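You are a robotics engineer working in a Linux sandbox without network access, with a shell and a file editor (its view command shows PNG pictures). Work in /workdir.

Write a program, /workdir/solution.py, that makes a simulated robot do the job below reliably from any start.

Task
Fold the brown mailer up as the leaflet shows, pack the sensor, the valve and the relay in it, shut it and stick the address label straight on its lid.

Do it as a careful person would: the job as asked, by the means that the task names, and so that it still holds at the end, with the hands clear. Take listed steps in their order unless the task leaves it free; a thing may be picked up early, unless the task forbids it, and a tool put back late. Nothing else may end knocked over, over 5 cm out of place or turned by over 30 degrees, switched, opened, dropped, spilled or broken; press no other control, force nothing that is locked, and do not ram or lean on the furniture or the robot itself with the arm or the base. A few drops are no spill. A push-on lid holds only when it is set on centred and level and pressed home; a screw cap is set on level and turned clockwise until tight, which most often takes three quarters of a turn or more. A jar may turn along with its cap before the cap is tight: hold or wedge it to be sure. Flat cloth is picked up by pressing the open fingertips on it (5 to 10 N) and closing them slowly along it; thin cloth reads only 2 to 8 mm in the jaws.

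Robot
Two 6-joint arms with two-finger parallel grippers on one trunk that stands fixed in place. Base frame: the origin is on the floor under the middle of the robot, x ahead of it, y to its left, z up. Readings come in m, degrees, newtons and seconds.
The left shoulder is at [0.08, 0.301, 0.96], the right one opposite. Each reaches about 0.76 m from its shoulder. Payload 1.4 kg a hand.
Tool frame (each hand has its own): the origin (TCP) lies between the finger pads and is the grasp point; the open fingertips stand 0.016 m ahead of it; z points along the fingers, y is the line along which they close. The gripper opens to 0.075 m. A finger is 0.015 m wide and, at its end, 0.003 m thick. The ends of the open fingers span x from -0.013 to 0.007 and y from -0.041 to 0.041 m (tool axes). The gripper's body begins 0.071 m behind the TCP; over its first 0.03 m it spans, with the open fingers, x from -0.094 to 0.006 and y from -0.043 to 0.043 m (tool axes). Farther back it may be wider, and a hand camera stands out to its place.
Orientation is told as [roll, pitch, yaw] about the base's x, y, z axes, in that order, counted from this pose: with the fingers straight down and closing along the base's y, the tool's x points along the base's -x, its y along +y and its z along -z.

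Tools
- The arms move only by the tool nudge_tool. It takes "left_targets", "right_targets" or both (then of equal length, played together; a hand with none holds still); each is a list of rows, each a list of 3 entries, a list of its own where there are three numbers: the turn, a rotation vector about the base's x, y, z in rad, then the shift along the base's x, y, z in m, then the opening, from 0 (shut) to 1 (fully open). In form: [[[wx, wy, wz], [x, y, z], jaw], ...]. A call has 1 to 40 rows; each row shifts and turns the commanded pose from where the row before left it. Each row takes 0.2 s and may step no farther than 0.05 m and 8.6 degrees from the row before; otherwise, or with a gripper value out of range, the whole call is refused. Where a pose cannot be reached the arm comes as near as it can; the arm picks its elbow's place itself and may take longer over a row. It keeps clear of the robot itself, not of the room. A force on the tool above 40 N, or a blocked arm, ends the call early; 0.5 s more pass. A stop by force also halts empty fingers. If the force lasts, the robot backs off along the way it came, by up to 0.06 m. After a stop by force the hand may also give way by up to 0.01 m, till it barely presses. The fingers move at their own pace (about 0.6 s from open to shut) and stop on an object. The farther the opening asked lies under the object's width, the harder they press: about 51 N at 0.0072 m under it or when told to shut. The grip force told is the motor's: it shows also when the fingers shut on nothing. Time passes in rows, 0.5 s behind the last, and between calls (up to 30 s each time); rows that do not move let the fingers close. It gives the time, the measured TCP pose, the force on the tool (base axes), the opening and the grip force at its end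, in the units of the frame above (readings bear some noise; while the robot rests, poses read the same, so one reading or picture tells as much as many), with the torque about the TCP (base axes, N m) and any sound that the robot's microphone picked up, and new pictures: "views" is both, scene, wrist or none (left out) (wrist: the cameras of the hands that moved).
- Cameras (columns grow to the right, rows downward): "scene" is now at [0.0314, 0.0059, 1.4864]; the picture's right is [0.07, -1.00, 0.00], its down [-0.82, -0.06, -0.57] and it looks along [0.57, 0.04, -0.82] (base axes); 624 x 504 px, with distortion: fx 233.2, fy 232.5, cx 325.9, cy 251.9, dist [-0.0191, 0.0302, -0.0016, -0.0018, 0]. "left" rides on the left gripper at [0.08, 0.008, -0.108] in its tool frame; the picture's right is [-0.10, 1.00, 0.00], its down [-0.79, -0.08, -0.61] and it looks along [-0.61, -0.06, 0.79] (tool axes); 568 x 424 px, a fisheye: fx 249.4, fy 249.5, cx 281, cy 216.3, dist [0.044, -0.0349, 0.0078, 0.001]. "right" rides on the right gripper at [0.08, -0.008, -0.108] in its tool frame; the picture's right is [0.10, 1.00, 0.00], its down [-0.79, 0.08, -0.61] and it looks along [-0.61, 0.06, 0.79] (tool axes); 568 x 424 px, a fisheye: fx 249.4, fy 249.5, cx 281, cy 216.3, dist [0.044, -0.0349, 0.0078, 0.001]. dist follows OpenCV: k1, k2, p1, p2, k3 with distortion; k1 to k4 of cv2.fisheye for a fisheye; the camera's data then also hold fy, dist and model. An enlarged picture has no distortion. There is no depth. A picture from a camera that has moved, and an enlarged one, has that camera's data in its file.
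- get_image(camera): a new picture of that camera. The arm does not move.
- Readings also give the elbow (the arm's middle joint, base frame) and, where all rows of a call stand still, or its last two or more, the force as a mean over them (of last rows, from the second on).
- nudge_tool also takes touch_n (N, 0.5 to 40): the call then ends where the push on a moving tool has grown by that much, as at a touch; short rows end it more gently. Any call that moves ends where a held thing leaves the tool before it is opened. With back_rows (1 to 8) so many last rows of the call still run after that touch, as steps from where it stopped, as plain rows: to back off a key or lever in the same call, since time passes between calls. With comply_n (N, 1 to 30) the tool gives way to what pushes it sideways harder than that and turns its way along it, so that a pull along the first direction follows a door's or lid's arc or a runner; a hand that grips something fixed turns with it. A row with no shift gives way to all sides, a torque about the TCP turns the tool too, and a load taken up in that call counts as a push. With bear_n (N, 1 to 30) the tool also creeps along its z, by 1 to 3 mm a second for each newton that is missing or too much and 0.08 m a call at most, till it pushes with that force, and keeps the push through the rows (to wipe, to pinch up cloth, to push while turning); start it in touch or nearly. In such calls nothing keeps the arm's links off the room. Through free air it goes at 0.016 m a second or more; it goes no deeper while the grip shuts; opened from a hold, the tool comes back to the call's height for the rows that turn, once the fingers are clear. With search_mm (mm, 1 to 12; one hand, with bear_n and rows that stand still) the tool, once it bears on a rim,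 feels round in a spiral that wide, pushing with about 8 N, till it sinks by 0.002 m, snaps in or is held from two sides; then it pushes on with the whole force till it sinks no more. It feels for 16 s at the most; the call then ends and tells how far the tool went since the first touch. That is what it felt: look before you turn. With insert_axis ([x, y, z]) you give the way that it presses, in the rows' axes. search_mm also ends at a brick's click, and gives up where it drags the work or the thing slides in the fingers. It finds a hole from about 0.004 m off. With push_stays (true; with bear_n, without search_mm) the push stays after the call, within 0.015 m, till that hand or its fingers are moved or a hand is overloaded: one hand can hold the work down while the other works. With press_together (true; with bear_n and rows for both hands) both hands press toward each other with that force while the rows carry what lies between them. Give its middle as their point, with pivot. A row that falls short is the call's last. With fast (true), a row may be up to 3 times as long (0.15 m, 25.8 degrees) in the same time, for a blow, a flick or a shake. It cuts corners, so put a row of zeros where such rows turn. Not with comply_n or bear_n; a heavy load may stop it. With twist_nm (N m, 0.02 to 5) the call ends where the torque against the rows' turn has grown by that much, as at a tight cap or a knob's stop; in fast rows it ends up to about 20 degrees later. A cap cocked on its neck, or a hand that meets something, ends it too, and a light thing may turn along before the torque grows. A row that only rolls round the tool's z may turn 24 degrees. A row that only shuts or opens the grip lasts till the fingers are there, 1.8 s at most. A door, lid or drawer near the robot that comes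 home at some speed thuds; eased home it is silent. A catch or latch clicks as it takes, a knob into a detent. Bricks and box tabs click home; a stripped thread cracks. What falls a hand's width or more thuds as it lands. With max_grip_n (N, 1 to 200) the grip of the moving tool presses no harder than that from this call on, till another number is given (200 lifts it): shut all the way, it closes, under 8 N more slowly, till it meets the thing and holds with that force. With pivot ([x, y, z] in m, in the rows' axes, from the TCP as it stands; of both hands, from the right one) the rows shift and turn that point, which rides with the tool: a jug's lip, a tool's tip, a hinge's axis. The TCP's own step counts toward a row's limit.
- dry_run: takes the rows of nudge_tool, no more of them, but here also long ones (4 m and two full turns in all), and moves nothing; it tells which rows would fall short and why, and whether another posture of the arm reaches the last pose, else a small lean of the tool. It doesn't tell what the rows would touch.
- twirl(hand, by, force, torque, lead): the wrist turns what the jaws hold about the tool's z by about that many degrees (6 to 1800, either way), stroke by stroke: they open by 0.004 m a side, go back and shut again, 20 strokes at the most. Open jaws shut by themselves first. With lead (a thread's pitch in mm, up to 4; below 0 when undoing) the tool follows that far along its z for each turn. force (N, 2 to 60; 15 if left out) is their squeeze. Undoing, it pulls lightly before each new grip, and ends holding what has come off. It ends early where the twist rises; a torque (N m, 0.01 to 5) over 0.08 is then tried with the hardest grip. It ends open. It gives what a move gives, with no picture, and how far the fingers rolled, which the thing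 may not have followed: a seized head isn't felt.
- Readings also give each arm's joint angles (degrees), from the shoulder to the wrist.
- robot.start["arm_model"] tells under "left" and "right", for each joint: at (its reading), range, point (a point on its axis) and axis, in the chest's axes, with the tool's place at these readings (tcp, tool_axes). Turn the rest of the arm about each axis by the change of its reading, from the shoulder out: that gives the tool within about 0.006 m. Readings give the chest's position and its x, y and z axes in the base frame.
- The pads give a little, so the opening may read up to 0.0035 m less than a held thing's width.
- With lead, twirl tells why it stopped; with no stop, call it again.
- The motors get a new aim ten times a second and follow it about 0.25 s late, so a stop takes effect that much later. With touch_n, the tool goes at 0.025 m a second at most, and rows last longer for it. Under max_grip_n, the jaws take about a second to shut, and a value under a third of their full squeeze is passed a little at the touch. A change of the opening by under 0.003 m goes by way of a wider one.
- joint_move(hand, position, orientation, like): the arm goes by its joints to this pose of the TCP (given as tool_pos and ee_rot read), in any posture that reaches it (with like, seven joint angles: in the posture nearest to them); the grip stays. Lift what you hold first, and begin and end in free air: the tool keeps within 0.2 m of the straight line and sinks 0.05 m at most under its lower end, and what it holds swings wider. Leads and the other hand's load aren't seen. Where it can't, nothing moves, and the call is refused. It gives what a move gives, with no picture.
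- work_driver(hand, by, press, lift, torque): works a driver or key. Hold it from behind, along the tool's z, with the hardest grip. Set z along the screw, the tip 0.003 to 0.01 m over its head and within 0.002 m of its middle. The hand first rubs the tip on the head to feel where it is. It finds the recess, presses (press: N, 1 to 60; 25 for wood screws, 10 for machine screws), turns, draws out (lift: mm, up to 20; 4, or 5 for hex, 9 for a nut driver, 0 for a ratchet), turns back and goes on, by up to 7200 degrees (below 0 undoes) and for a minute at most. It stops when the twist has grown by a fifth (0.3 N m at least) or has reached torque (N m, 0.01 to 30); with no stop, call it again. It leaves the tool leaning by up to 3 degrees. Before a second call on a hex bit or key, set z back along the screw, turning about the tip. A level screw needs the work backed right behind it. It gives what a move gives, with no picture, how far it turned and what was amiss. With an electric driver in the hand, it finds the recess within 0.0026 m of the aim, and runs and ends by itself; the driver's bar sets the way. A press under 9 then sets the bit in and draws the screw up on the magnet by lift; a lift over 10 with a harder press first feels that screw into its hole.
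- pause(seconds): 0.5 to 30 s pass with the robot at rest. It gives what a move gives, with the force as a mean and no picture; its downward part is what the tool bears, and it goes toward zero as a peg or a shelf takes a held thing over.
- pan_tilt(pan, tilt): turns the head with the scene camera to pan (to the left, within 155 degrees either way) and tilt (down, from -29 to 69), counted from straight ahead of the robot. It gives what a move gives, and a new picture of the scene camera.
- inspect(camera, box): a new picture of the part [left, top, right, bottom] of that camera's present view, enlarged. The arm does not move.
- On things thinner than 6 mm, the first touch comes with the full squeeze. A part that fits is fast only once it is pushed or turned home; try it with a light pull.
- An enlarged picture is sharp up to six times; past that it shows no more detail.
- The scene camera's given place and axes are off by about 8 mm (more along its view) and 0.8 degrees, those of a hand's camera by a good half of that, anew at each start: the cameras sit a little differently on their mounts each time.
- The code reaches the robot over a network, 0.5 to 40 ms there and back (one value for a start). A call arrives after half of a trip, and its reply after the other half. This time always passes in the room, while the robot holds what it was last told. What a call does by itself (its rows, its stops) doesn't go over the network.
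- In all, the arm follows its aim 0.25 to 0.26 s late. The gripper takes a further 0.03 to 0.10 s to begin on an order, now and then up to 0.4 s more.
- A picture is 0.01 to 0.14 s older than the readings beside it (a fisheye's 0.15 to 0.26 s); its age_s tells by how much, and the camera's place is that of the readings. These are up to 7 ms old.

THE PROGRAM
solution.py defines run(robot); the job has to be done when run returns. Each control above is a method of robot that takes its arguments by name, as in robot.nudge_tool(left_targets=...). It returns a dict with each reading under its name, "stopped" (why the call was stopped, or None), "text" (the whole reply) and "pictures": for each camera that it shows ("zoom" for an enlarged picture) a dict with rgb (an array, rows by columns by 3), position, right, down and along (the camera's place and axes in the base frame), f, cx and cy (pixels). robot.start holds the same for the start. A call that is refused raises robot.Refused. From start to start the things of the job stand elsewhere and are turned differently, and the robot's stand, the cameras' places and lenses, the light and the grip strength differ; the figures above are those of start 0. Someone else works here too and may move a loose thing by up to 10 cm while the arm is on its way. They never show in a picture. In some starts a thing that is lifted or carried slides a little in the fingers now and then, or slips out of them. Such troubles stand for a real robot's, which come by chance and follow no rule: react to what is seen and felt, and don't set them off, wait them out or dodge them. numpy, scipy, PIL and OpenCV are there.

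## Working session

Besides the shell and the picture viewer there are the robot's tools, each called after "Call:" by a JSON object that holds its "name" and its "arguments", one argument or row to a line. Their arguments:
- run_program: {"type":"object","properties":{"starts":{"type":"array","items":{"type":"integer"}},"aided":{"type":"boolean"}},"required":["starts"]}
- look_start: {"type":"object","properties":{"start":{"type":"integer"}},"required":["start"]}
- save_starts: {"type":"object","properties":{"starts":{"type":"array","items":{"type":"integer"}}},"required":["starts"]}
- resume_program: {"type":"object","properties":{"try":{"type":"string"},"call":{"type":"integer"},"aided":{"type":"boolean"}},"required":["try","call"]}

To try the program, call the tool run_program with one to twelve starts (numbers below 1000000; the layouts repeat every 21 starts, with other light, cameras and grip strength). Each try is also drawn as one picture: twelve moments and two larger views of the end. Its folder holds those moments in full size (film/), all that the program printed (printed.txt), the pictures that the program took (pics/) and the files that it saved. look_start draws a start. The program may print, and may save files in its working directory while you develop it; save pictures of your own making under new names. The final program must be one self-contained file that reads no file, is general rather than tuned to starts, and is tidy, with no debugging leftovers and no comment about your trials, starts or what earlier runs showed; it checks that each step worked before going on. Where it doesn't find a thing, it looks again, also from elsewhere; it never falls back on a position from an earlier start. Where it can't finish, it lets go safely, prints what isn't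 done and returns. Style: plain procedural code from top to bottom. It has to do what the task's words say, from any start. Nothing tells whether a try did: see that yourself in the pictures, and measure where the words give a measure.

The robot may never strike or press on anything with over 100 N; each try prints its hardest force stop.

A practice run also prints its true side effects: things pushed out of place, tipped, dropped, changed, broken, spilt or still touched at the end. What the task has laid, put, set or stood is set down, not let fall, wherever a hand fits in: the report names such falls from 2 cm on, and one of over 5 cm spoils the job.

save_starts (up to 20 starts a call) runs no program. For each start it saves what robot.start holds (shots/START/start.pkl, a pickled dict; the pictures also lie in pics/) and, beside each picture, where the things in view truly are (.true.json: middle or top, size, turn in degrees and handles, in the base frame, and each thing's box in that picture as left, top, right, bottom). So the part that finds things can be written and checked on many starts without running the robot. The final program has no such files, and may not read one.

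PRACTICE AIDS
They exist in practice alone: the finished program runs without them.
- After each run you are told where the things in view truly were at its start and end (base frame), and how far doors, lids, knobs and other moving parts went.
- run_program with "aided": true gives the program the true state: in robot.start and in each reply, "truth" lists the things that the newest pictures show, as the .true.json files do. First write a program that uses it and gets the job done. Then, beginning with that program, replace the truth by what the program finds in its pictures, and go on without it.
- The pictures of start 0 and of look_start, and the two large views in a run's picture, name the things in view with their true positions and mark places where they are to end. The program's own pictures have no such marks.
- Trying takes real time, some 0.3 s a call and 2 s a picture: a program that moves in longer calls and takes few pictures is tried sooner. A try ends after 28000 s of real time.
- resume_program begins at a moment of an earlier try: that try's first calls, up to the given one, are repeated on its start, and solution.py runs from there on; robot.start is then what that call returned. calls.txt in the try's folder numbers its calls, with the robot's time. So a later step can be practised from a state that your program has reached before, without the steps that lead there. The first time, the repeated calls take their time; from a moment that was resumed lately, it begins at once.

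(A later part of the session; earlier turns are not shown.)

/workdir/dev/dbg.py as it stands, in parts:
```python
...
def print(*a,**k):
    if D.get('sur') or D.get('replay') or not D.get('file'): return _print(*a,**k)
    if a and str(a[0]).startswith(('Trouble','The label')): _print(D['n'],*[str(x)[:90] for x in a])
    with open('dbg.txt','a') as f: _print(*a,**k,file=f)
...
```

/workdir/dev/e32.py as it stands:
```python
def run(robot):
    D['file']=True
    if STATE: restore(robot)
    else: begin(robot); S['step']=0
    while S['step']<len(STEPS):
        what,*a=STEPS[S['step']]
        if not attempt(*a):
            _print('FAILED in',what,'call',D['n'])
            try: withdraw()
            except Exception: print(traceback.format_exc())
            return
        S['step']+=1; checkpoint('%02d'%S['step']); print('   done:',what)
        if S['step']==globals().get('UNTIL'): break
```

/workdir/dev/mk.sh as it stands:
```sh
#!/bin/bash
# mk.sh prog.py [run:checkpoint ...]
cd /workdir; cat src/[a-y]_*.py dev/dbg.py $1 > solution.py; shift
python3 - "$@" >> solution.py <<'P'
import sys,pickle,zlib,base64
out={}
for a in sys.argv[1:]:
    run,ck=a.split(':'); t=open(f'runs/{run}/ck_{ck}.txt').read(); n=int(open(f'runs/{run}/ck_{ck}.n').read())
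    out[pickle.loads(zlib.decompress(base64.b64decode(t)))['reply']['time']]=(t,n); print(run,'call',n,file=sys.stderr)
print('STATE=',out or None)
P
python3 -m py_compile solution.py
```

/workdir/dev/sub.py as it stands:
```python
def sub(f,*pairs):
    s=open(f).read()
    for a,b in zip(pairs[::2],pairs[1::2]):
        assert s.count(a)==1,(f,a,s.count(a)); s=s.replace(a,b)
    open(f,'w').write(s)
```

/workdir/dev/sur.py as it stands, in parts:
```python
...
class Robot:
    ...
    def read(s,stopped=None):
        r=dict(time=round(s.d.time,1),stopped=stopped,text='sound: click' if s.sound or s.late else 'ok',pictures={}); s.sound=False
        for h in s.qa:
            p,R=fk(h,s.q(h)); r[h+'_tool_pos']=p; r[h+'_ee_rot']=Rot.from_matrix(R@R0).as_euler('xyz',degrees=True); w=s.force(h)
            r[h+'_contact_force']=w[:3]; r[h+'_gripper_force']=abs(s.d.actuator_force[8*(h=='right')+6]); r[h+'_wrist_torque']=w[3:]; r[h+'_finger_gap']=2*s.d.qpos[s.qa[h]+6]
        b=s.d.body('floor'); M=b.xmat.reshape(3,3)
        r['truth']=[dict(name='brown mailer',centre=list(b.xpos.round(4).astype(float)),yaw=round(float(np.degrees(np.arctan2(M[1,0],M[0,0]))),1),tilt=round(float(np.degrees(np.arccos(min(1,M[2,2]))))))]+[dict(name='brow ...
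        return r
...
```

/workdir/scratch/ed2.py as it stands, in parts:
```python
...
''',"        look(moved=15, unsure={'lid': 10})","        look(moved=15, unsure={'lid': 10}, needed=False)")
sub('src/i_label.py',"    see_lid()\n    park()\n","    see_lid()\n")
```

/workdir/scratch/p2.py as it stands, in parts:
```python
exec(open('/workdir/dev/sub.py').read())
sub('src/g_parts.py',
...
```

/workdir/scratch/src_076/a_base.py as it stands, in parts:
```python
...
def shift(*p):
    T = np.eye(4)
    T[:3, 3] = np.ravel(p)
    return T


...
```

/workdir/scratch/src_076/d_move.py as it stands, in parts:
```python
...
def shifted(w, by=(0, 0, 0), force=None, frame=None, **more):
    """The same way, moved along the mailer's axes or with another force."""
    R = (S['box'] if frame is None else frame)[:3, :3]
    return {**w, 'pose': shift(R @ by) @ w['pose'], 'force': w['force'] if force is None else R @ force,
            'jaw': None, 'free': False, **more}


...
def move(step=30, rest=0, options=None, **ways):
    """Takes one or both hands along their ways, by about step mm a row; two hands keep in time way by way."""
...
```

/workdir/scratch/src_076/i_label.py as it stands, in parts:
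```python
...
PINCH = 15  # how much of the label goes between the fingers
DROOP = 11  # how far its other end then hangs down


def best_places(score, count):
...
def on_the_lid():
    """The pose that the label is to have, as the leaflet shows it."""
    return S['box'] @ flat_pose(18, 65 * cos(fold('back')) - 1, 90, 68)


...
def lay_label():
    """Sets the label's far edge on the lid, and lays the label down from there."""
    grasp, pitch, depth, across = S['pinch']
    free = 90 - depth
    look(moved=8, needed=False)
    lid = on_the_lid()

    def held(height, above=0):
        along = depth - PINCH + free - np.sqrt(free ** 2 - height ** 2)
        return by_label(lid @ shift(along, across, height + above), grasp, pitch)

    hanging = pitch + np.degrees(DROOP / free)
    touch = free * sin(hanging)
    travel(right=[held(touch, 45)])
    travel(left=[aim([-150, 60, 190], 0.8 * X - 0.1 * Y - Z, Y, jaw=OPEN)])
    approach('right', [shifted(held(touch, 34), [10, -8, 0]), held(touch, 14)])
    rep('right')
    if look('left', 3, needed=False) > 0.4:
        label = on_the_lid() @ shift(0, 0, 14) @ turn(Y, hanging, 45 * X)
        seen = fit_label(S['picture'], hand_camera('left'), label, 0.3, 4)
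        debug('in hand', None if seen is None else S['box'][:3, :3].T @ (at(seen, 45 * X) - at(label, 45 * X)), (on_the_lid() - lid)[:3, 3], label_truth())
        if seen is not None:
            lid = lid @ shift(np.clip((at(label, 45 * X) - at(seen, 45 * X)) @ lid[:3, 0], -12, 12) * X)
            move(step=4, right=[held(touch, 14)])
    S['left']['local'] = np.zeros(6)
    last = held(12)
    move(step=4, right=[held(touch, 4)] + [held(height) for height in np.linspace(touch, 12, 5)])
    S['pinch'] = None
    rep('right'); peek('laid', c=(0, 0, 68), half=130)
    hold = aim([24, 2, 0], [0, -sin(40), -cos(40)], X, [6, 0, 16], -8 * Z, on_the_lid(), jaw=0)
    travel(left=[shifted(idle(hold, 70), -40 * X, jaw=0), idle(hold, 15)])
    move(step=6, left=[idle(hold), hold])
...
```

```bash
cd /workdir; python3 - <<'E'
import glob,re
for d in sorted(glob.glob('runs/0[67]*_start*')):
    try: t=open(d+'/dbg.txt').read()
    except: continue
    m=re.findall(r'\] \(array\(\[(.*?)\]\), (.*?), (\d+)\)',t); h=re.findall(r'in hand (.*)',t); p=re.findall(r'pinch \((.*?)\|',t); 
    if m and h:
        b=re.findall(r' back=(\d+)',t)
        lk=re.findall(r'look left .*? (\d\.\d+) \|',t)
        print(d[5:],int(d.split('start')[1])%21,m[-1],b[-1],'|',re.sub(r' +',' ',h[-1].split('|')[0])[:110],'|',re.sub(r'np.\w+','',p[-1])[:40] if p else '')
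E
cd /workdir; python3 - <<'E'
import cv2,numpy as np
ims=[cv2.imread(f'/workdir/runs/{f}') for f in ('076_start210/pics/470_left.png','076_start226/pics/507_left.png','076_start210/pics/455_right.png','076_start226/pics/492_right.png')]
cv2.imwrite('scratch/m.png',cv2.resize(np.vstack([np.hstack(ims[:2]),np.hstack(ims[2:])]),None,fx=1.3,fy=1.3))
E
```

```text
065_start10 10 ('24.2,  5.2, 66. ', '-2.0', '2') 84 | [-0.3 6. -3.3] [0.8 1.6 0. ] (array([ 21.9, 24.3, 106. ]), -1.0, 46)  | (80.0), (0, -1), 24, 39) 
065_start13 13 ('22.7,  4. , 75. ', '0.0', '7') 88 | [-7. 4.2 -0.2] [-0.6 1.5 0. ] (array([ 16.3, 21.6, 110. ]), 0.0, 46)  | (80.0), (0, -1), 24, 39) 
065_start16 16 ('11.7, 13.4, 66. ', '2.0', '2') 84 | [-6.5 7.9 -8. ] [-0.1 -0.2 0. ] (array([ 6.8, 33.7, 102. ]), 2.0, 50)  | (71.0), (0, -1), 39, 42) 
065_start18 18 ('17.,  3., 65.', '1.0', '2') 84 | [-6.8 4.7 -0.8] [-0.1 1.4 0. ] (array([ 10., 23., 113.]), 2.0, 45)  | (33.17185525802628), (20, 1), 33, 36) 
065_start3 3 ('22. ,  2.6, 65. ', '1.0', '2') 84 | [-0.9 5.3 -0.8] [-1.4 0.1 0. ] (array([ 19.4, 22.7, 112. ]), 1.0, 43)  | (45.290419772133404), (25, 1), 24, 36) 
065_start6 6 ('23.7,  7.8, 66. ', '0.0', '2') 84 | [ 0.6 7.2 -5.7] [-0.1 -0.4 0. ] (array([ 21.1, 24.8, 106. ]), 0.0, 46)  | (80.0), (0, -1), 24, 39) 
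065_start8 8 ('23., -0., 68.', '2.0', '0') 86 | [-2. 6.6 -4.9] [-0.4 0.2 0. ] (array([ 17., 19., 105.]), 2.0, 38)  | (21.34449648715176), (15, 1), 30, 30) 
066_start1 1 ('20.8,  5.1, 66. ', '1.0', '2') 84 | [-7. 5.4 -7.1] [-1.7 2.3 0. ] (array([ 12.2, 24.4, 108. ]), 1.0, 47)  | (80.0), (0, -1), 24, 39) 
066_start11 11 ('30.1,  5.5, 66. ', '3.0', '2') 85 | [-14.2 6.2 -6.8] [0.2 1. 0. ] (array([ 14.9, 25.5, 106. ]), 3.0, 49)  | (78.5), (0, -1), 24, 42) 
066_start13 13 ('21.9,  3.4, 65. ', '1.0', '2') 84 | [-5.9 6.5 -6.4] [-1.3 0.5 0. ] (array([ 12.6, 25.2, 110. ]), 1.0, 45)  | (80.0), (0, -1), 24, 39) 
066_start15 15 ('28.1,  5.5, 67. ', '0.0', '1') 84 | [-9.7 5.4 -7.4] [-1. 0.2 0. ] (array([ 13.8, 22.5, 106. ]), 0.0, 47)  | (67.00905660224855), (-20, -1), 24, 39) 
066_start17 17 ('11.2,  3.4, 65. ', '0.0', '2') 84 | [ 10.4 10.4 -10.8] [0.2 3. 0. ] (array([ 21.3, 31.6, 114. ]), 1.0, 51)  | (77.0), (0, -1), 24, 45) 
066_start19 19 ('18.9,  4.3, 68. ', '2.0', '0') 84 | [-3. 6.3 -7.1] [-0.5 0.9 0. ] (array([ 17., 23., 109.]), 2.0, 46)  | (79.92476598925776), (0, -1), 24, 39) 
066_start2 2 ('21. ,  2.4, 65. ', '0.0', '2') 84 | [-7.1 4.3 -4.4] [-0.9 -0.1 0. ] (array([ 13.7, 19.2, 110. ]), 1.0, 45)  | (80.0), (0, -1), 24, 39) 
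066_start4 4 ('14.5,  8.3, 66. ', '0.0', '2') 85 | [ 1.9 11. -11.6] [-0.6 3.2 0. ] (array([ 10.7, 31.5, 108. ]), 1.0, 46)  | (72.5), (-15, -1), 24, 39) 
066_start7 7 ('19.,  4., 66.', '0.0', '2') 84 | None [1.4 0.2 0. ] (array([ 16., 17., 107.]), 1.0, 47)  | (57.837968456426196), (-20, -1), 24, 39)
066_start9 9 ('25.9,  4.5, 66. ', '2.0', '2') 84 | [-9.8 4.1 -5.9] [-0.1 1.8 0. ] (array([ 12., 23., 109.]), 2.0, 49)  | (78.5), (0, -1), 24, 42) 
068_start0 0 (' 9.7,  9.3, 66. ', '0.0', '2') 86 | [ -0.1 11.7 -13.3] [2.5 0.4 0. ] (array([ 10.4, 33.4, 105. ]), 1.0, 52)  | (69.5), (0, -1), 39, 45) 
068_start24 3 ('19. , -0.7, 65. ', '2.0', '2') 85 | [ 1.5 7.2 -4. ] [-0.7 0.7 0. ] (array([ 18., 22., 111.]), 1.0, 43)  | (41.30470884303938), (25, 1), 24, 36) 
068_start32 11 ('24.7,  5.7, 66. ', '2.0', '2') 84 | [-11.4 2.4 -7.1] [-0.8 0.1 0. ] (array([ 11.3, 24.8, 112. ]), 3.0, 55)  | (75.5), (0, -1), 24, 48) 
068_start37 16 ('23.5, 10.2, 66. ', '2.0', '2') 84 | [-12.3 11.4 -10.9] [0.7 0.5 0. ] (array([ 9.9, 30.4, 102. ]), 2.0, 46)  | (72.5), (0, -1), 39, 39) 
069_start23 2 ('17., -0., 65.', '0.0', '2') 84 | [-2.3 6.3 -4.3] [-1. 0.5 0. ] (array([ 13.4, 22.8, 111. ]), 0.0, 46)  | (80.0), (0, -1), 24, 39) 
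069_start27 6 ('21.1, -0.5, 66. ', '-2.0', '2') 86 | [ 8.3 4.2 -2.3] [-1.3 -1.8 0. ] (array([ 25.7, 18.8, 112. ]), -2.0, 45)  | (80.0), (0, -1), 24, 39) 
069_start29 8 ('23.9,  1.7, 65. ', '1.0', '2') 84 | [-3.7 5.6 -5.7] [-1.8 0.5 0. ] (array([ 16.1, 14.2, 100. ]), 1.0, 32)  | (-0.8234976876979658), (15, 1), 27, 24) 
069_start32 11 ('28.9,  3.5, 66. ', '2.0', '2') 87 | [-13.4 4.8 -6.2] [ 0. -0.9 0. ] (array([ 14., 21., 107.]), 2.0, 50)  | (78.5), (0, -1), 24, 42) 
069_start33 12 ('17.9, 12.8, 66. ', '0.0', '2') 84 | None [1.5 1. 0. ] (array([ 17.6, 29.6, 114. ]), 0.0, 47)  | (46.30467138658942), (10, 1), 27, 39) 
069_start39 18 (' 7. , -0.5, 66. ', '1.0', '2') 87 | [ 11.7 10.7 -10.1] [0.7 1.4 0. ] (array([ 18. , 27.8, 114. ]), 1.0, 49)  | (53.81195960012876), (20, 1), 33, 42) 
069_start42 0 ('19.2,  5.3, 66. ', '0.0', '2') 84 | [-7.9 9.9 -7.5] [1.3 1.3 0. ] (array([ 10. , 28.7, 107. ]), 1.0, 49)  | (71.0), (0, -1), 39, 42) 
069_start55 13 ('20., -1., 66.', '1.0', '2') 88 | [-4. 5.4 -5.2] [-0.9 0.5 0. ] (array([ 14., 20., 112.]), 2.0, 48)  | (78.5), (0, -1), 24, 42) 
070_start26 5 ('21.9,  2.2, 65. ', '1.0', '2') 84 | [-1.7 4.5 -5.9] [-0.7 -0.1 0. ] (array([ 19.9, 22.1, 109. ]), 1.0, 46)  | (13.55465056962413), (20, 1), 30, 39) 
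070_start34 13 ('14.,  2., 65.', '0.0', '2') 84 | [-4.4 5.4 -3.6] [0.3 0.4 0. ] (array([ 14., 24., 114.]), 1.0, 49)  | (78.5), (0, -1), 24, 42) 
070_start44 2 ('15., -1., 66.', '1.0', '2') 90 | [-5.5 7.6 -8.5] [-1.1 0.2 0. ] (array([ 15., 22., 108.]), 2.0, 49)  | (78.5), (0, -1), 24, 42) 
070_start48 6 ('29. ,  0.5, 66. ', '-1.0', '2') 86 | [ 5.3 5.1 -4.7] [-0. 1.2 0. ] (array([ 24.6, 20.4, 110. ]), 0.0, 46)  | (80.0), (0, -1), 24, 39) 
070_start52 10 ('25.7,  4.8, 66. ', '0.0', '2') 84 | [-0.2 4.3 -5.3] [1. 0.4 0. ] (array([ 20.5, 22.5, 108. ]), 1.0, 46)  | (79.14672968901436), (0, -1), 24, 39) 
070_start54 12 ('17.2,  3.1, 65. ', '0.0', '2') 84 | [ 6.9 7.9 -4.3] [2.1 2.4 0. ] (array([ 16.4, 27.2, 115. ]), 0.0, 46)  | (37.12530977073571), (15, 1), 42, 39) 
070_start56 14 ('17.1,  2.4, 65. ', '1.0', '2') 84 | [-16. 2.3 -2.9] [2.4 2.3 0. ] (array([ 13.6, 16.5, 106. ]), 1.0, 46)  | (54.825958149900615), (-20, -1), 27, 39)
070_start58 16 ('11.6, 16.1, 66. ', '1.0', '2') 84 | [-10.6 5. -5.5] [-0.6 -1. 0. ] (array([ 6.4, 29.7, 102. ]), 2.0, 46)  | (72.5), (0, -1), 39, 39) 
070_start60 18 ('13. , -0.3, 66. ', '1.0', '2') 88 | [-3.1 4.5 -1.3] [1.5 3.9 0. ] (array([ 11.9, 20.7, 115. ]), 1.0, 44)  | (16.803064207804127), (20, 1), 33, 36) 
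070_start63 0 (' 8.1,  3.9, 65. ', '0.0', '2') 84 | [-11. 9.6 -9.5] [2.3 1.6 0. ] (array([ 5.5, 26.9, 107. ]), 0.0, 49)  | (71.0), (0, -1), 39, 42) 
070_start67 4 ('17.4,  7.1, 66. ', '0.0', '2') 85 | [-6.1 9.4 -7.3] [1.3 2. 0. ] (array([ 12.5, 27.4, 106. ]), 1.0, 46)  | (72.5), (-15, -1), 24, 39) 
075_start100 16 ('13. ,  0.8, 66. ', '2.0', '2') 87 | [-12.3 5.9 -6.8] [0.3 0.3 0. ] (array([ 10.4, 20.8, 110. ]), 2.0, 46)  | (75.0), (10, -1), 24, 39) 
075_start21 0 (' 6.3,  5.7, 66. ', '2.0', '2') 86 | [-14.8 9.4 -10.3] [0.4 0.3 0. ] (array([ 6.4, 25.7, 106. ]), 2.0, 46)  | (72.5), (0, -1), 39, 39) 
075_start39 18 ('16.9, -1.5, 66. ', '1.0', '2') 90 | [ 1.2 6.6 -3.3] [1.1 2. 0. ] (array([ 14.9, 20.8, 115. ]), 2.0, 47)  | (66.2152904099684), (15, 1), 24, 39) 
075_start4 4 ('13.1, 12.1, 66. ', '0.0', '2') 90 | [-0.7 6.2 -7.3] [1. 3.1 0. ] (array([ 10.3, 26.7, 105. ]), 1.0, 47)  | (72.5), (-15, -1), 24, 39) 
075_start44 2 ('16. , -0.4, 66. ', '1.0', '2') 87 | [-3.8 5.9 -6. ] [-1. 0.1 0. ] (array([ 14.8, 19.8, 109. ]), 1.0, 46)  | (80.0), (0, -1), 24, 39) 
075_start7 7 ('17.3,  7.4, 66. ', '1.0', '2') 84 | [ 6.7 5.6 -4. ] [-3.5 -0.8 0. ] (array([ 15.9, 24.5, 106. ]), 1.0, 40)  | (64.5), (25, 1), 24, 33) 
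075_start8 8 ('22., -3., 66.', '1.0', '2') 90 | [-1. 6.8 -6.6] [-1. -0.3 0. ] (array([ 18., 14., 104.]), 2.0, 38)  | (19.45727139097002), (15, 1), 30, 30) 
075_start94 10 ('24.1,  3.2, 66. ', '0.0', '2') 87 | [ 5. 10.6 -8.9] [0.3 1.8 0. ] (array([ 19.9, 25.3, 108. ]), 1.0, 46)  | (80.0), (0, -1), 24, 39) 
```

View /workdir/scratch/m.png

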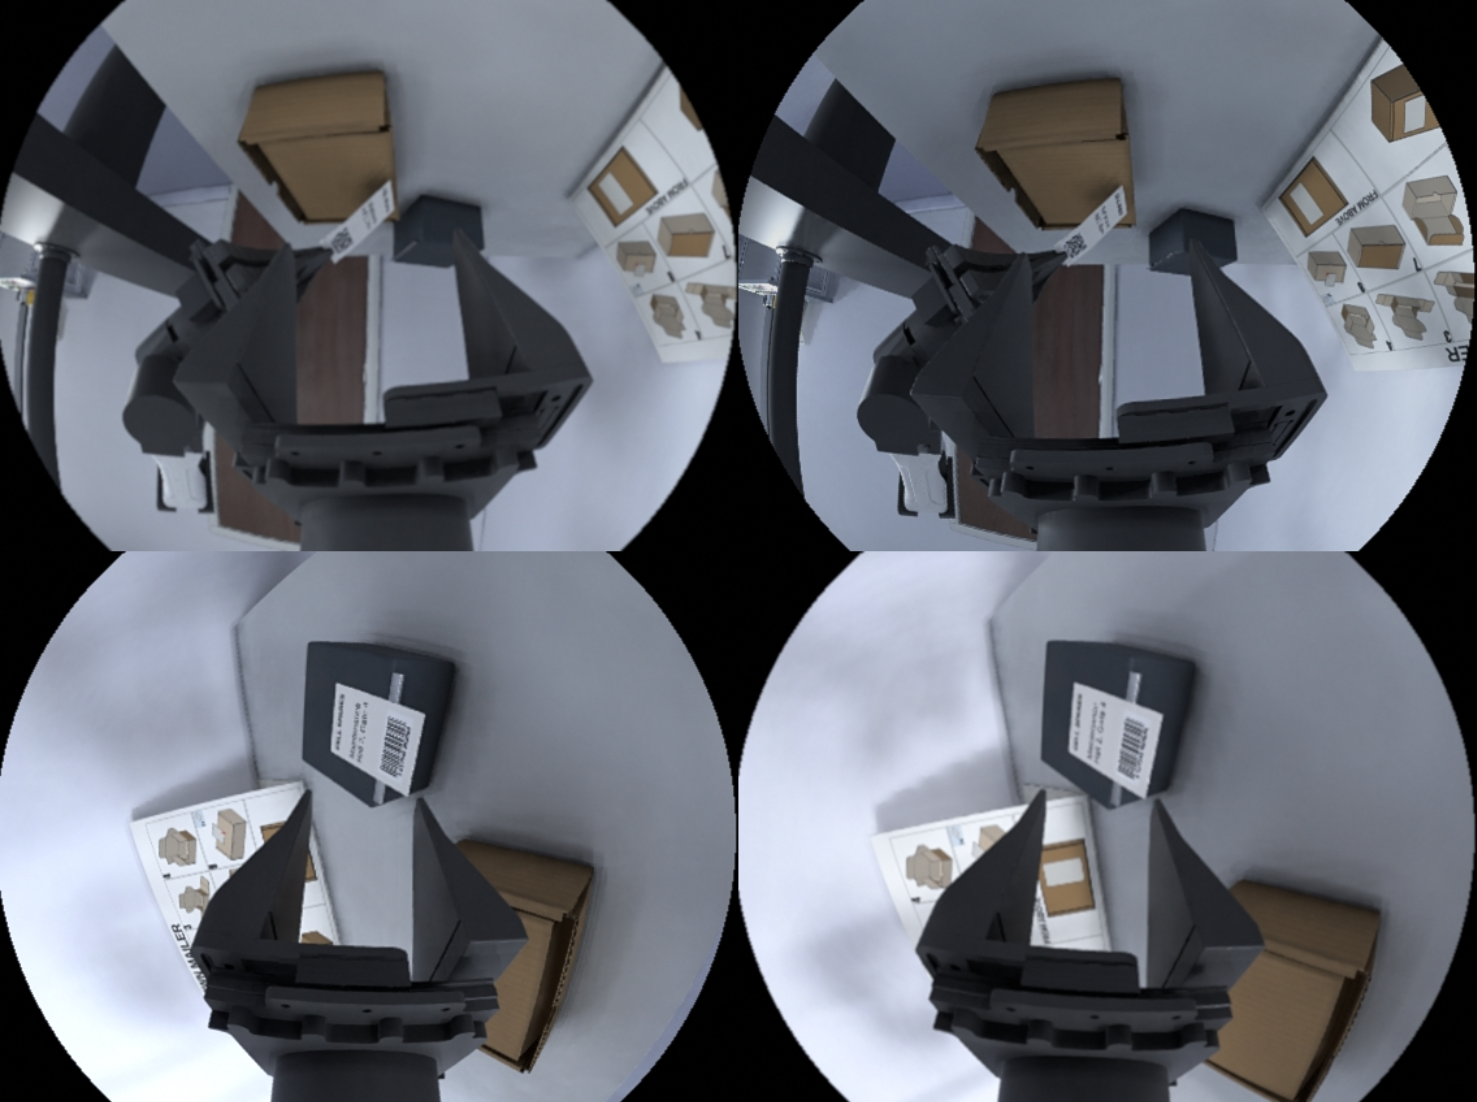

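```bash
cd /workdir; python3 - <<'E'
exec(open('/workdir/dev/sub.py').read())
sub('src/i_label.py',
"DROOP = 11  # how far its other end then hangs down\n",
"DROOP = 11  # how far its other end then hangs down\nOVERHANG = 5  # how much farther than its length that end reaches, as the arm gives\n",
"    lid = on_the_lid()\n\n    def held","    lid = on_the_lid() @ shift(-OVERHANG * X)\n\n    def held",
"[shifted(held(touch, 34), [10, -8, 0]), held(touch, 14)]","[shifted(held(touch, 42), [10, -8, 0]), held(touch, 23)]",
"on_the_lid() @ shift(0, 0, 14) @ turn","on_the_lid() @ shift(0, 0, 17) @ turn",
"            move(step=4, right=[held(touch, 14)])","            move(step=4, right=[held(touch, 23)])")
E
grep -n "OVERHANG\|touch, " src/i_label.py; cat src/d_move.py
```

```text
7:OVERHANG = 5  # how much farther than its length that end reaches, as the arm gives
145:    lid = on_the_lid() @ shift(-OVERHANG * X)
153:    travel(right=[held(touch, 45)])
155:    approach('right', [shifted(held(touch, 42), [10, -8, 0]), held(touch, 23)])
163:            move(step=4, right=[held(touch, 23)])
166:    move(step=4, right=[held(touch, 4)] + [held(height) for height in np.linspace(touch, 12, 5)])
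# ---------------------------------------------------------------- moving the arms

LOW = np.array([-148, -88, 15, -88, 2, -118.0])
HIGH = np.array([173, 118, 175, 88, 178, 118.0])
STIFFNESS = np.radians([80, 80, 80, 10, 10, 10]) * 1000  # N mm a degree
FRICTION = np.array([0.35, 1.15, 0.9, 0.85, 0.65, 0.62])  # degrees by which a joint trails its command
TIP = np.array([0, 0, 16.0])
OPEN = 75.0


class Failed(Exception):
    """A step did not work."""


def require(condition, trouble):
    if not condition:
        raise Failed(trouble)


def call(name, **arguments):
    reply = getattr(S['robot'], name)(**arguments)
    if 'left_tool_pos' in reply:
        S['reply'] = reply
    S['clicks'] += reply['text'].count('click')
    return reply


def begin(robot):
    S.update(robot=robot, reply=robot.start, box=np.eye(4), folds={}, scene=np.eye(4), place=None, carried=None, pinch=None,
             clicks=0)
    for h in SIDE:
        T = read_pose(h, robot.start)
        S[h] = dict(command=T, q=joints_for(h, T), lead=np.zeros(6), offsets=np.zeros(6), local=np.zeros(6),
                    trim=np.zeros(6), jaw=OPEN, way=way(T), mount=MOUNT[h])


def read_joints(h):
    return joints_for(h, read_pose(h, S['reply']))


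def tool_pose(h):
    """Where the hand truly is."""
    return twist_at(forward(h, read_joints(h) + S[h]['offsets']), S[h]['local'])


def twist_at(T, v):
    """A tool pose shifted by v[:3] and turned by v[3:] about its tip, in base axes."""
    return shift(v[:3]) @ turn(v[3:], np.linalg.norm(v[3:]), at(T, TIP)) @ T


def gap(h):
    return 1000 * S['reply'][h + '_finger_gap']


def way(pose, point=TIP, force=(0, 0, 0), jaw=None, free=False):
    """A pose to pass, with the force that the tool's point is to push with; a free one is reached joint by joint."""
    return dict(pose=pose, point=np.array(point, float), force=np.array(force, float), jaw=jaw, free=free)


def aim(place, fingers, closing, point=TIP, force=(0, 0, 0), frame=None, **more):
    """The way that puts a point of the tool at a place; everything is given in the mailer's axes or another frame."""
    frame = S['box'] if frame is None else frame
    z = unit(fingers)
    y = unit(closing - z * (z @ closing))
    T = np.eye(4)
    T[:3, :3] = np.column_stack([np.cross(y, z), y, z])
    return way(frame @ shift(place) @ T @ shift(-np.array(point)), point, frame[:3, :3] @ force, **more)


def shifted(w, by=(0, 0, 0), force=None, frame=None, **more):
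    """The same way, moved along the mailer's axes or with another force."""
    R = (S['box'] if frame is None else frame)[:3, :3]
    return {**w, 'pose': shift(R @ by) @ w['pose'], 'force': w['force'] if force is None else R @ force,
            'jaw': None, 'free': False, **more}


def margin(h, pose):
    """By how many degrees the joints stay inside their ranges."""
    q = joints_for(h, pose) - S[h]['offsets']
    return min((q - LOW).min(), (HIGH - q).min(), q[2] - 20)


def leeway(h, pose, trunk=193):
    """How much room a pose leaves at the joints, over the table and before the trunk; 3 mm count as a degree."""
    x, y, z = np.vstack([chain(h, joints_for(h, pose))[0][3:5], at(pose, [[88, 0, -120], [-96, 45, -70], [-96, -45, -70]])]).T
    ahead = np.where(abs(y) > 230, 99, x - trunk + 20 * (z > 1010))
    return min(margin(h, pose), (z.min() - TABLE - 13) / 3, ahead.min() / 3)


def between(h, a, b, step):
    """The ways of single rows from a to b."""
    start, end = at(a['pose'], b['point']), at(b['pose'], b['point'])
    spin = rotvec(b['pose'] @ inv(a['pose']))
    qa, qb = joints_for(h, a['pose']), joints_for(h, b['pose'])
    angle = np.linalg.norm(qb - qa) if b['free'] else np.linalg.norm(spin)
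    n = int(max(np.linalg.norm(end - start) / step, angle / min(7.5, 0.6 * step),
                np.linalg.norm(b['force'] - a['force']) / 2.5)) + 1
    ways = []
    for t in np.arange(1, n + 1) / n:
        pose = shift(t * (end - start)) @ turn(spin, t * np.linalg.norm(spin), start) @ a['pose']
        if b['free']:
            straight, pose = pose, forward(h, qa + t * (qb - qa))
            pose = shift(max(0, (at(straight, TIP) - at(pose, TIP))[2]) * Z) @ pose
        ways.append({**b, 'pose': pose, 'force': a['force'] + t * (b['force'] - a['force'])})
    return ways


def command_for(h, w):
    """The command that brings the soft, rubbing joints to a way."""
    arm = S[h]
    q = joints_for(h, twist_at(w['pose'], arm['trim'] - arm['local'])) - arm['offsets']
    arm['lead'] = np.clip(arm['lead'] + 8 * (q - arm['q']), -FRICTION, FRICTION)
    arm['q'], arm['way'] = q, w
    points, axes, T = chain(h, q)
    load = np.cross(axes, at(T, w['point']) - points) @ w['force'] / STIFFNESS
    return forward(h, np.clip(q + arm['lead'] + load, LOW + 0.5, HIGH - 0.5))


def move(step=30, rest=0, options=None, **ways):
    """Takes one or both hands along their ways, by about step mm a row; two hands keep in time way by way."""
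    goals = []
    for i in range(max(map(len, ways.values()))):
        paths = {h: between(h, S[h]['way'], w[i], step) if i < len(w) else [S[h]['way']] for h, w in ways.items()}
        n = max(map(len, paths.values()))
        for k in range(n):
            goals.append({})
            for h, path in paths.items():
                w = path[-(-(k + 1) * len(path) // n) - 1]
                S[h]['jaw'] = S[h]['jaw'] if w['jaw'] is None else w['jaw']
                goals[-1][h] = command_for(h, w), S[h]['jaw']
    play(goals + goals[-1:] * rest, options or {}, (step <= 15) + (step <= 30))


def play(goals, options, bumps):
    """Sends the hands through commanded poses and openings, going on after so many stops."""
    while goals:
        rows, reached = {h: [] for h in goals[0]}, []
        command = {h: S[h]['command'] for h in rows}
        for i, goal in enumerate(goals):
            steps = {h: np.r_[(T - command[h])[:3, 3], rotvec(T @ inv(command[h]))] for h, (T, _) in goal.items()}
            parts = int(max(max(np.linalg.norm(v[:3]) / 49, np.linalg.norm(v[3:]) / 8.5) for v in steps.values())) + 1
            if len(reached) + parts > 40:
                break
            for _ in range(parts):
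                for h, v in steps.items():
                    rows[h].append([list(np.radians(v[3:] / parts)), list(v[:3] / parts / 1000), goal[h][1] / OPEN])
                    command[h] = shift(v[:3] / parts) @ turn(v[3:], np.linalg.norm(v[3:]) / parts, command[h][:3, 3]) @ command[h]
                reached.append((i, dict(command)))
        reply = call('nudge_tool', **{h + '_targets': r for h, r in rows.items()}, **options)
        cut = re.search(r'(?:stopped in|as the arm can:) row (\d+)', reply['text'])
        row = int(cut[1]) - 1 if cut else len(reached) - 1
        for h in rows:
            before, goal = reached[row - 1][1][h] if row else S[h]['command'], reached[row][1][h]
            short = re.search(h + r' hand out of reach.*?short by ([\d.]+) m and ([\d.]+) deg', reply['text'])
            S[h]['command'] = stopped_short(before, goal, short) if short else goal
        if 'out of reach' in reply['text'] and not reply['stopped']:
            require(all(apart(S[h]['command'], goals[reached[row][0]][h][0]) < 70 for h in rows), 'a hand cannot get to its place')
        goals = goals[reached[row][0] + (not reply['stopped']):]
        if reply['stopped']:
            goals = [{h: (S[h]['command'], S[h]['jaw']) for h in SIDE} | goal for goal in goals]
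            for h in SIDE:
                S[h]['command'] = read_pose(h, reply)
            bumps -= 'held thing left' not in reply['stopped']
            require(bumps >= 0, 'a move ended short: ' + reply['stopped'])


def apart(a, b):
    """How far two poses are apart, with 3 mm for each degree."""
    return np.linalg.norm((b - a)[:3, 3]) + 3 * np.linalg.norm(rotvec(b @ inv(a)))


def stopped_short(a, b, short):
    """Where the command stands after a row from a to b has fallen short."""
    t = np.clip(1 - (1000 * float(short[1]) + 3 * float(short[2])) / (apart(a, b) + 1e-9), 0, 1)
    spin = rotvec(b @ inv(a))
    return shift(t * (b - a)[:3, 3]) @ turn(spin, t * np.linalg.norm(spin), a[:3, 3]) @ a


def miss(h):
    """How far the tool's point is from its way, in the mailer's axes."""
    w = S[h]['way']
    return S['box'][:3, :3].T @ (at(tool_pose(h), w['point']) - at(w['pose'], w['point']))


def where(h, point=None):
    """The place of a point of the tool in the mailer's axes."""
    return at(inv(S['box']) @ tool_pose(h), S[h]['way']['point'] if point is None else point)


def settle(h, axes=(1, 1, 1), close=0.8, tries=3):
    """Corrects the command till the hand is on its way along the given axes of the mailer."""
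    for _ in range(tries):
        off = S['box'][:3, :3] @ (miss(h) * axes)
        tilt = rotvec(tool_pose(h) @ inv(S[h]['way']['pose']))
        if np.linalg.norm(off) < close:
            return
        S[h]['trim'] = np.clip(S[h]['trim'] - 0.7 * np.r_[off, tilt], -25, 25)
        move(**{h: [S[h]['way']]})


def approach(h, ways):
    """Goes along ways twice, the second time corrected by what the hand has missed their end by."""
    move(step=8, **{h: ways})
    S[h]['trim'][:3] -= S['box'][:3, :3] @ miss(h)
    move(step=8, **{h: ways})


def travel(**ways):
    """Takes hands through free air."""
    for h in ways:
        S[h]['trim'] = np.zeros(6)
    move(step=45, **{h: [{**w, 'free': True} for w in path] for h, path in ways.items()})


def parked(h):
    return way(shift(270, 400 * SIDE[h], 960) @ DOWN, jaw=OPEN)


def ready(h):
    """The way over the table from which a hand goes out to the parts."""
    return way(shift(330, min(330, S['edge'] - 110) if h == 'left' else -330, 920) @ DOWN)


def aside(h):
    """The way on which an arm hides nothing of the table."""
    return way(shift(200, 470 * SIDE[h], 1010) @ turn(Z, 30 * SIDE[h]) @ DOWN, jaw=OPEN)
```

```bash
cd /workdir; dev/mk.sh dev/e32.py
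```

```text
(no output)
```

Call:
{"name": "run_program", "arguments": {
  "starts": [231,235,238,239,242,243,246,247,248,250,251,234],
  "aided": true
}}

```text
start 231: the program ran to its end; ended at 894 s after 462 calls; force stops 1, the hardest at 40 N; side effects: none; picture: runs/077_start231/film.png
truly, at the start (base frame, m): brown mailer middle [0.409, 0.076, 0.741], turned -54.0 degrees; sensor middle [0.376, 0.499, 0.748], turned 24.0 degrees; brown mailer inside top [0.413, 0.078, 0.743], turned -54.0 degrees; valve middle [0.571, 0.357, 0.749], turned 37.0 degrees; relay middle [0.295, 0.419, 0.75], turned 100.0 degrees; address label middle [0.511, -0.193, 0.815], turned -111.0 degrees; brown mailer front wall middle [0.336, 0.022, 0.741], turned to 0.0 degrees (shut 90.0, open 0.0); brown mailer left front ear middle [0.268, 0.116, 0.741], turned to -0.0 degrees (shut 90.0, open 0.0); brown mailer right front ear middle [0.405, -0.071, 0.741], turned to -0.0 degrees (shut 90.0, open 0.0); brown mailer left inner wall middle [0.293, 0.235, 0.741], turned to 0.0 degrees (shut 90.0, open 0.0); brown mailer left wall top middle [0.314, 0.207, 0.741], turned to 0.0 degrees (shut 90.0, open 0.0); brown mailer left outer wall middle [0.335, 0.178, 0.741], turned to -0.0 degrees (shut 90.0, open 0.0); brown mailer left back ear middle [0.413, 0.223, 0.741], turned to 0.0 degrees (shut 90.0, open 0.0); brown mailer right outer wall middle [0.484, -0.026, 0.741], turned to -0.0 degrees (shut 90.0, open 0.0); brown mailer right wall top middle [0.505, -0.054, 0.741], turned to 0.0 degrees (shut 90.0, open 0.0); brown mailer left lid wing middle [0.493, 0.269, 0.741], turned to 0.0 degrees (shut 90.0, open 0.0)
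truly, at the end (base frame, m): brown mailer middle [0.402, 0.006, 0.741], turned -91.0 degrees; address label middle [0.407, -0.002, 0.806], turned -88.0 degrees; brown mailer left wall top middle [0.403, 0.096, 0.807], turned to 88.0 degrees (shut 90.0, open 0.0); brown mailer left front ear middle [0.367, 0.096, 0.775], turned to 89.6 degrees (shut 90.0, open 0.0); brown mailer left outer wall middle [0.403, 0.099, 0.774], turned to 89.6 degrees (shut 90.0, open 0.0); brown mailer left inner wall middle [0.403, 0.092, 0.775], turned to 91.3 degrees (shut 90.0, open 0.0); brown mailer left lid wing middle [0.407, 0.088, 0.78], turned to 89.3 degrees (shut 90.0, open 0.0); brown mailer left back ear middle [0.437, 0.095, 0.774], turned to 89.5 degrees (shut 90.0, open 0.0); brown mailer right wall top middle [0.401, -0.085, 0.807], turned to 88.0 degrees (shut 90.0, open 0.0); brown mailer right front ear middle [0.365, -0.084, 0.775], turned to 89.5 degrees (shut 90.0, open 0.0); brown mailer right outer wall middle [0.401, -0.088, 0.774], turned to 89.5 degrees (shut 90.0, open 0.0); label feeder middle [0.546, -0.206, 0.777], turned -111.0 degrees; brown mailer right inner wall middle [0.401, -0.081, 0.775], turned to 91.4 degrees (shut 90.0, open 0.0); brown mailer right lid wing middle [0.406, -0.076, 0.78], turned to 91.8 degrees (shut 90.0, open 0.0); brown mailer right back ear middle [0.435, -0.085, 0.774], turned to 89.5 degrees (shut 90.0, open 0.0); brown mailer front wall middle [0.34, 0.006, 0.774], turned to 84.3 degrees (shut 90.0, open 0.0)
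truly, parts that move: brown mailer front wall turns from 90 (shut) to 0 (open) degrees: 0 at the start, 0 to 161.6 on the way, 84.3 at the end; brown mailer left front ear turns from 90 (shut) to 0 (open) degrees: -0 at the start, -78.6 to 172 on the way, 89.6 at the end; brown mailer right front ear turns from 90 (shut) to 0 (open) degrees: -0 at the start, -78.6 to 172 on the way, 89.5 at the end; brown mailer left inner wall turns from 90 (shut) to 0 (open) degrees: 0 at the start, 0 to 109.5 on the way, 91.3 at the end; brown mailer left wall top turns from 90 (shut) to 0 (open) degrees: 0 at the start, 0 to 90.9 on the way, 88 at the end; brown mailer left outer wall turns from 90 (shut) to 0 (open) degrees: -0 at the start, -0 to 90.5 on the way, 89.6 at the end; brown mailer left back ear turns from 90 (shut) to 0 (open) degrees: 0 at the start, 0 to 172 on the way, 89.5 at the end; brown mailer right outer wall turns from 90 (shut) to 0 (open) degrees: -0 at the start, -0 to 90.4 on the way, 89.5 at the end
462 The label lies 11 mm and 2.5 degrees off its place.

start 235: the program ran to its end; ended at 1028 s after 559 calls; force stops 0; side effects: none; picture: runs/077_start235/film.png
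truly, at the start (base frame, m): brown mailer middle [0.434, -0.101, 0.741], turned -83.0 degrees; sensor middle [0.366, 0.317, 0.748], turned -36.0 degrees; brown mailer inside top [0.437, -0.1, 0.743], turned -83.0 degrees; valve middle [0.311, 0.195, 0.749], turned -79.0 degrees; relay middle [0.608, 0.121, 0.75], turned 1.0 degrees; address label middle [0.576, -0.438, 0.815], turned -63.0 degrees; brown mailer right front ear middle [0.359, -0.227, 0.741], turned to -0.0 degrees (shut 90.0, open 0.0); brown mailer right outer wall middle [0.449, -0.226, 0.741], turned to -0.0 degrees (shut 90.0, open 0.0); brown mailer front wall middle [0.343, -0.112, 0.741], turned to 0.0 degrees (shut 90.0, open 0.0); brown mailer right wall top middle [0.454, -0.261, 0.741], turned to 0.0 degrees (shut 90.0, open 0.0); brown mailer right inner wall middle [0.458, -0.296, 0.741], turned to 0.0 degrees (shut 90.0, open 0.0); brown mailer right back ear middle [0.538, -0.205, 0.741], turned to 0.0 degrees (shut 90.0, open 0.0); brown mailer back wall middle [0.524, -0.089, 0.741], turned to -0.0 degrees (shut 90.0, open 0.0); brown mailer left inner wall middle [0.409, 0.095, 0.741], turned to 0.0 degrees (shut 90.0, open 0.0); brown mailer left front ear middle [0.329, 0.003, 0.741], turned to -0.0 degrees (shut 90.0, open 0.0); brown mailer left wall top middle [0.413, 0.06, 0.741], turned to 0.0 degrees (shut 90.0, open 0.0)
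truly, at the end (base frame, m): brown mailer middle [0.395, -0.02, 0.741], turned -89.0 degrees; address label middle [0.4, -0.028, 0.806], turned -90.0 degrees; brown mailer right wall top middle [0.396, -0.11, 0.806], turned to 94.4 degrees (shut 90.0, open 0.0); brown mailer right front ear middle [0.361, -0.111, 0.775], turned to 89.5 degrees (shut 90.0, open 0.0); brown mailer left wall top middle [0.394, 0.07, 0.807], turned to 87.4 degrees (shut 90.0, open 0.0); brown mailer right outer wall middle [0.396, -0.114, 0.774], turned to 89.6 degrees (shut 90.0, open 0.0); brown mailer left front ear middle [0.359, 0.07, 0.775], turned to 89.5 degrees (shut 90.0, open 0.0); brown mailer right inner wall middle [0.396, -0.106, 0.774], turned to 85.0 degrees (shut 90.0, open 0.0); brown mailer right lid wing middle [0.398, -0.101, 0.78], turned to 93.1 degrees (shut 90.0, open 0.0); brown mailer left outer wall middle [0.394, 0.073, 0.774], turned to 89.6 degrees (shut 90.0, open 0.0); brown mailer left inner wall middle [0.394, 0.066, 0.775], turned to 92.0 degrees (shut 90.0, open 0.0); brown mailer left lid wing middle [0.397, 0.061, 0.78], turned to 91.1 degrees (shut 90.0, open 0.0); label feeder middle [0.61, -0.42, 0.777], turned -62.0 degrees; brown mailer front wall middle [0.334, -0.021, 0.774], turned to 85.2 degrees (shut 90.0, open 0.0); brown mailer tuck flap middle [0.34, -0.021, 0.773], turned to 86.9 degrees (shut 90.0, open 0.0); brown mailer lid middle [0.397, -0.02, 0.804], turned to 92.5 degrees (shut 90.0, open 0.0)
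truly, parts that move: brown mailer right front ear turns from 90 (shut) to 0 (open) degrees: -0 at the start, -78.7 to 172 on the way, 89.5 at the end; brown mailer right outer wall turns from 90 (shut) to 0 (open) degrees: -0 at the start, -0 to 90.5 on the way, 89.6 at the end; brown mailer front wall turns from 90 (shut) to 0 (open) degrees: 0 at the start, 0 to 161.5 on the way, 85.2 at the end; brown mailer right wall top turns from 90 (shut) to 0 (open) degrees: 0 at the start, 0 to 94.8 on the way, 94.4 at the end; brown mailer right inner wall turns from 90 (shut) to 0 (open) degrees: 0 at the start, -0.1 to 112.1 on the way, 85 at the end; brown mailer right back ear turns from 90 (shut) to 0 (open) degrees: 0 at the start, 0 to 172 on the way, 89.5 at the end; brown mailer back wall turns from 90 (shut) to 0 (open) degrees: -0 at the start, -0.3 to 91.2 on the way, 89.8 at the end; brown mailer left inner wall turns from 90 (shut) to 0 (open) degrees: 0 at the start, 0 to 107 on the way, 92 at the end
559 The label lies 10 mm and 0.6 degrees off its place.

start 238: the program ran to its end; ended at 896 s after 476 calls; force stops 0; side effects: none; picture: runs/077_start238/film.png
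truly, at the start (base frame, m): brown mailer middle [0.338, -0.001, 0.741], turned -98.0 degrees; sensor middle [0.521, 0.182, 0.748], turned -88.0 degrees; brown mailer inside top [0.342, -0.001, 0.743], turned -98.0 degrees; valve middle [0.513, 0.368, 0.749], turned 58.0 degrees; relay middle [0.464, 0.457, 0.75], turned -83.0 degrees; address label middle [0.506, -0.354, 0.815], turned -60.0 degrees; brown mailer right front ear middle [0.233, -0.103, 0.741], turned to -0.0 degrees (shut 90.0, open 0.0); brown mailer front wall middle [0.248, 0.012, 0.741], turned to 0.0 degrees (shut 90.0, open 0.0); brown mailer right outer wall middle [0.321, -0.126, 0.741], turned to -0.0 degrees (shut 90.0, open 0.0); brown mailer right wall top middle [0.315, -0.161, 0.741], turned to 0.0 degrees (shut 90.0, open 0.0); brown mailer right inner wall middle [0.31, -0.196, 0.741], turned to 0.0 degrees (shut 90.0, open 0.0); brown mailer right back ear middle [0.411, -0.129, 0.741], turned to 0.0 degrees (shut 90.0, open 0.0); brown mailer back wall middle [0.429, -0.014, 0.741], turned to -0.0 degrees (shut 90.0, open 0.0); brown mailer left front ear middle [0.265, 0.127, 0.741], turned to -0.0 degrees (shut 90.0, open 0.0); brown mailer left wall top middle [0.361, 0.159, 0.741], turned to 0.0 degrees (shut 90.0, open 0.0); brown mailer left inner wall middle [0.366, 0.194, 0.741], turned to 0.0 degrees (shut 90.0, open 0.0)
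truly, at the end (base frame, m): brown mailer middle [0.419, -0.02, 0.741], turned -93.0 degrees; address label middle [0.421, -0.039, 0.806], turned -92.0 degrees; label feeder middle [0.539, -0.335, 0.777], turned -59.0 degrees; brown mailer right wall top middle [0.414, -0.11, 0.807], turned to 88.5 degrees (shut 90.0, open 0.0); brown mailer right front ear middle [0.378, -0.108, 0.775], turned to 89.5 degrees (shut 90.0, open 0.0); brown mailer right outer wall middle [0.414, -0.113, 0.774], turned to 89.5 degrees (shut 90.0, open 0.0); brown mailer right inner wall middle [0.414, -0.106, 0.775], turned to 90.8 degrees (shut 90.0, open 0.0); brown mailer right lid wing middle [0.422, -0.102, 0.78], turned to 91.0 degrees (shut 90.0, open 0.0); brown mailer right back ear middle [0.449, -0.112, 0.775], turned to 89.5 degrees (shut 90.0, open 0.0); brown mailer left front ear middle [0.389, 0.072, 0.775], turned to 89.5 degrees (shut 90.0, open 0.0); brown mailer left wall top middle [0.425, 0.07, 0.807], turned to 87.0 degrees (shut 90.0, open 0.0); brown mailer left outer wall middle [0.425, 0.073, 0.774], turned to 89.5 degrees (shut 90.0, open 0.0); brown mailer left inner wall middle [0.424, 0.066, 0.775], turned to 92.4 degrees (shut 90.0, open 0.0); brown mailer left lid wing middle [0.431, 0.062, 0.78], turned to 89.2 degrees (shut 90.0, open 0.0); brown mailer front wall middle [0.357, -0.016, 0.774], turned to 84.3 degrees (shut 90.0, open 0.0); brown mailer left back ear middle [0.46, 0.068, 0.775], turned to 89.5 degrees (shut 90.0, open 0.0)
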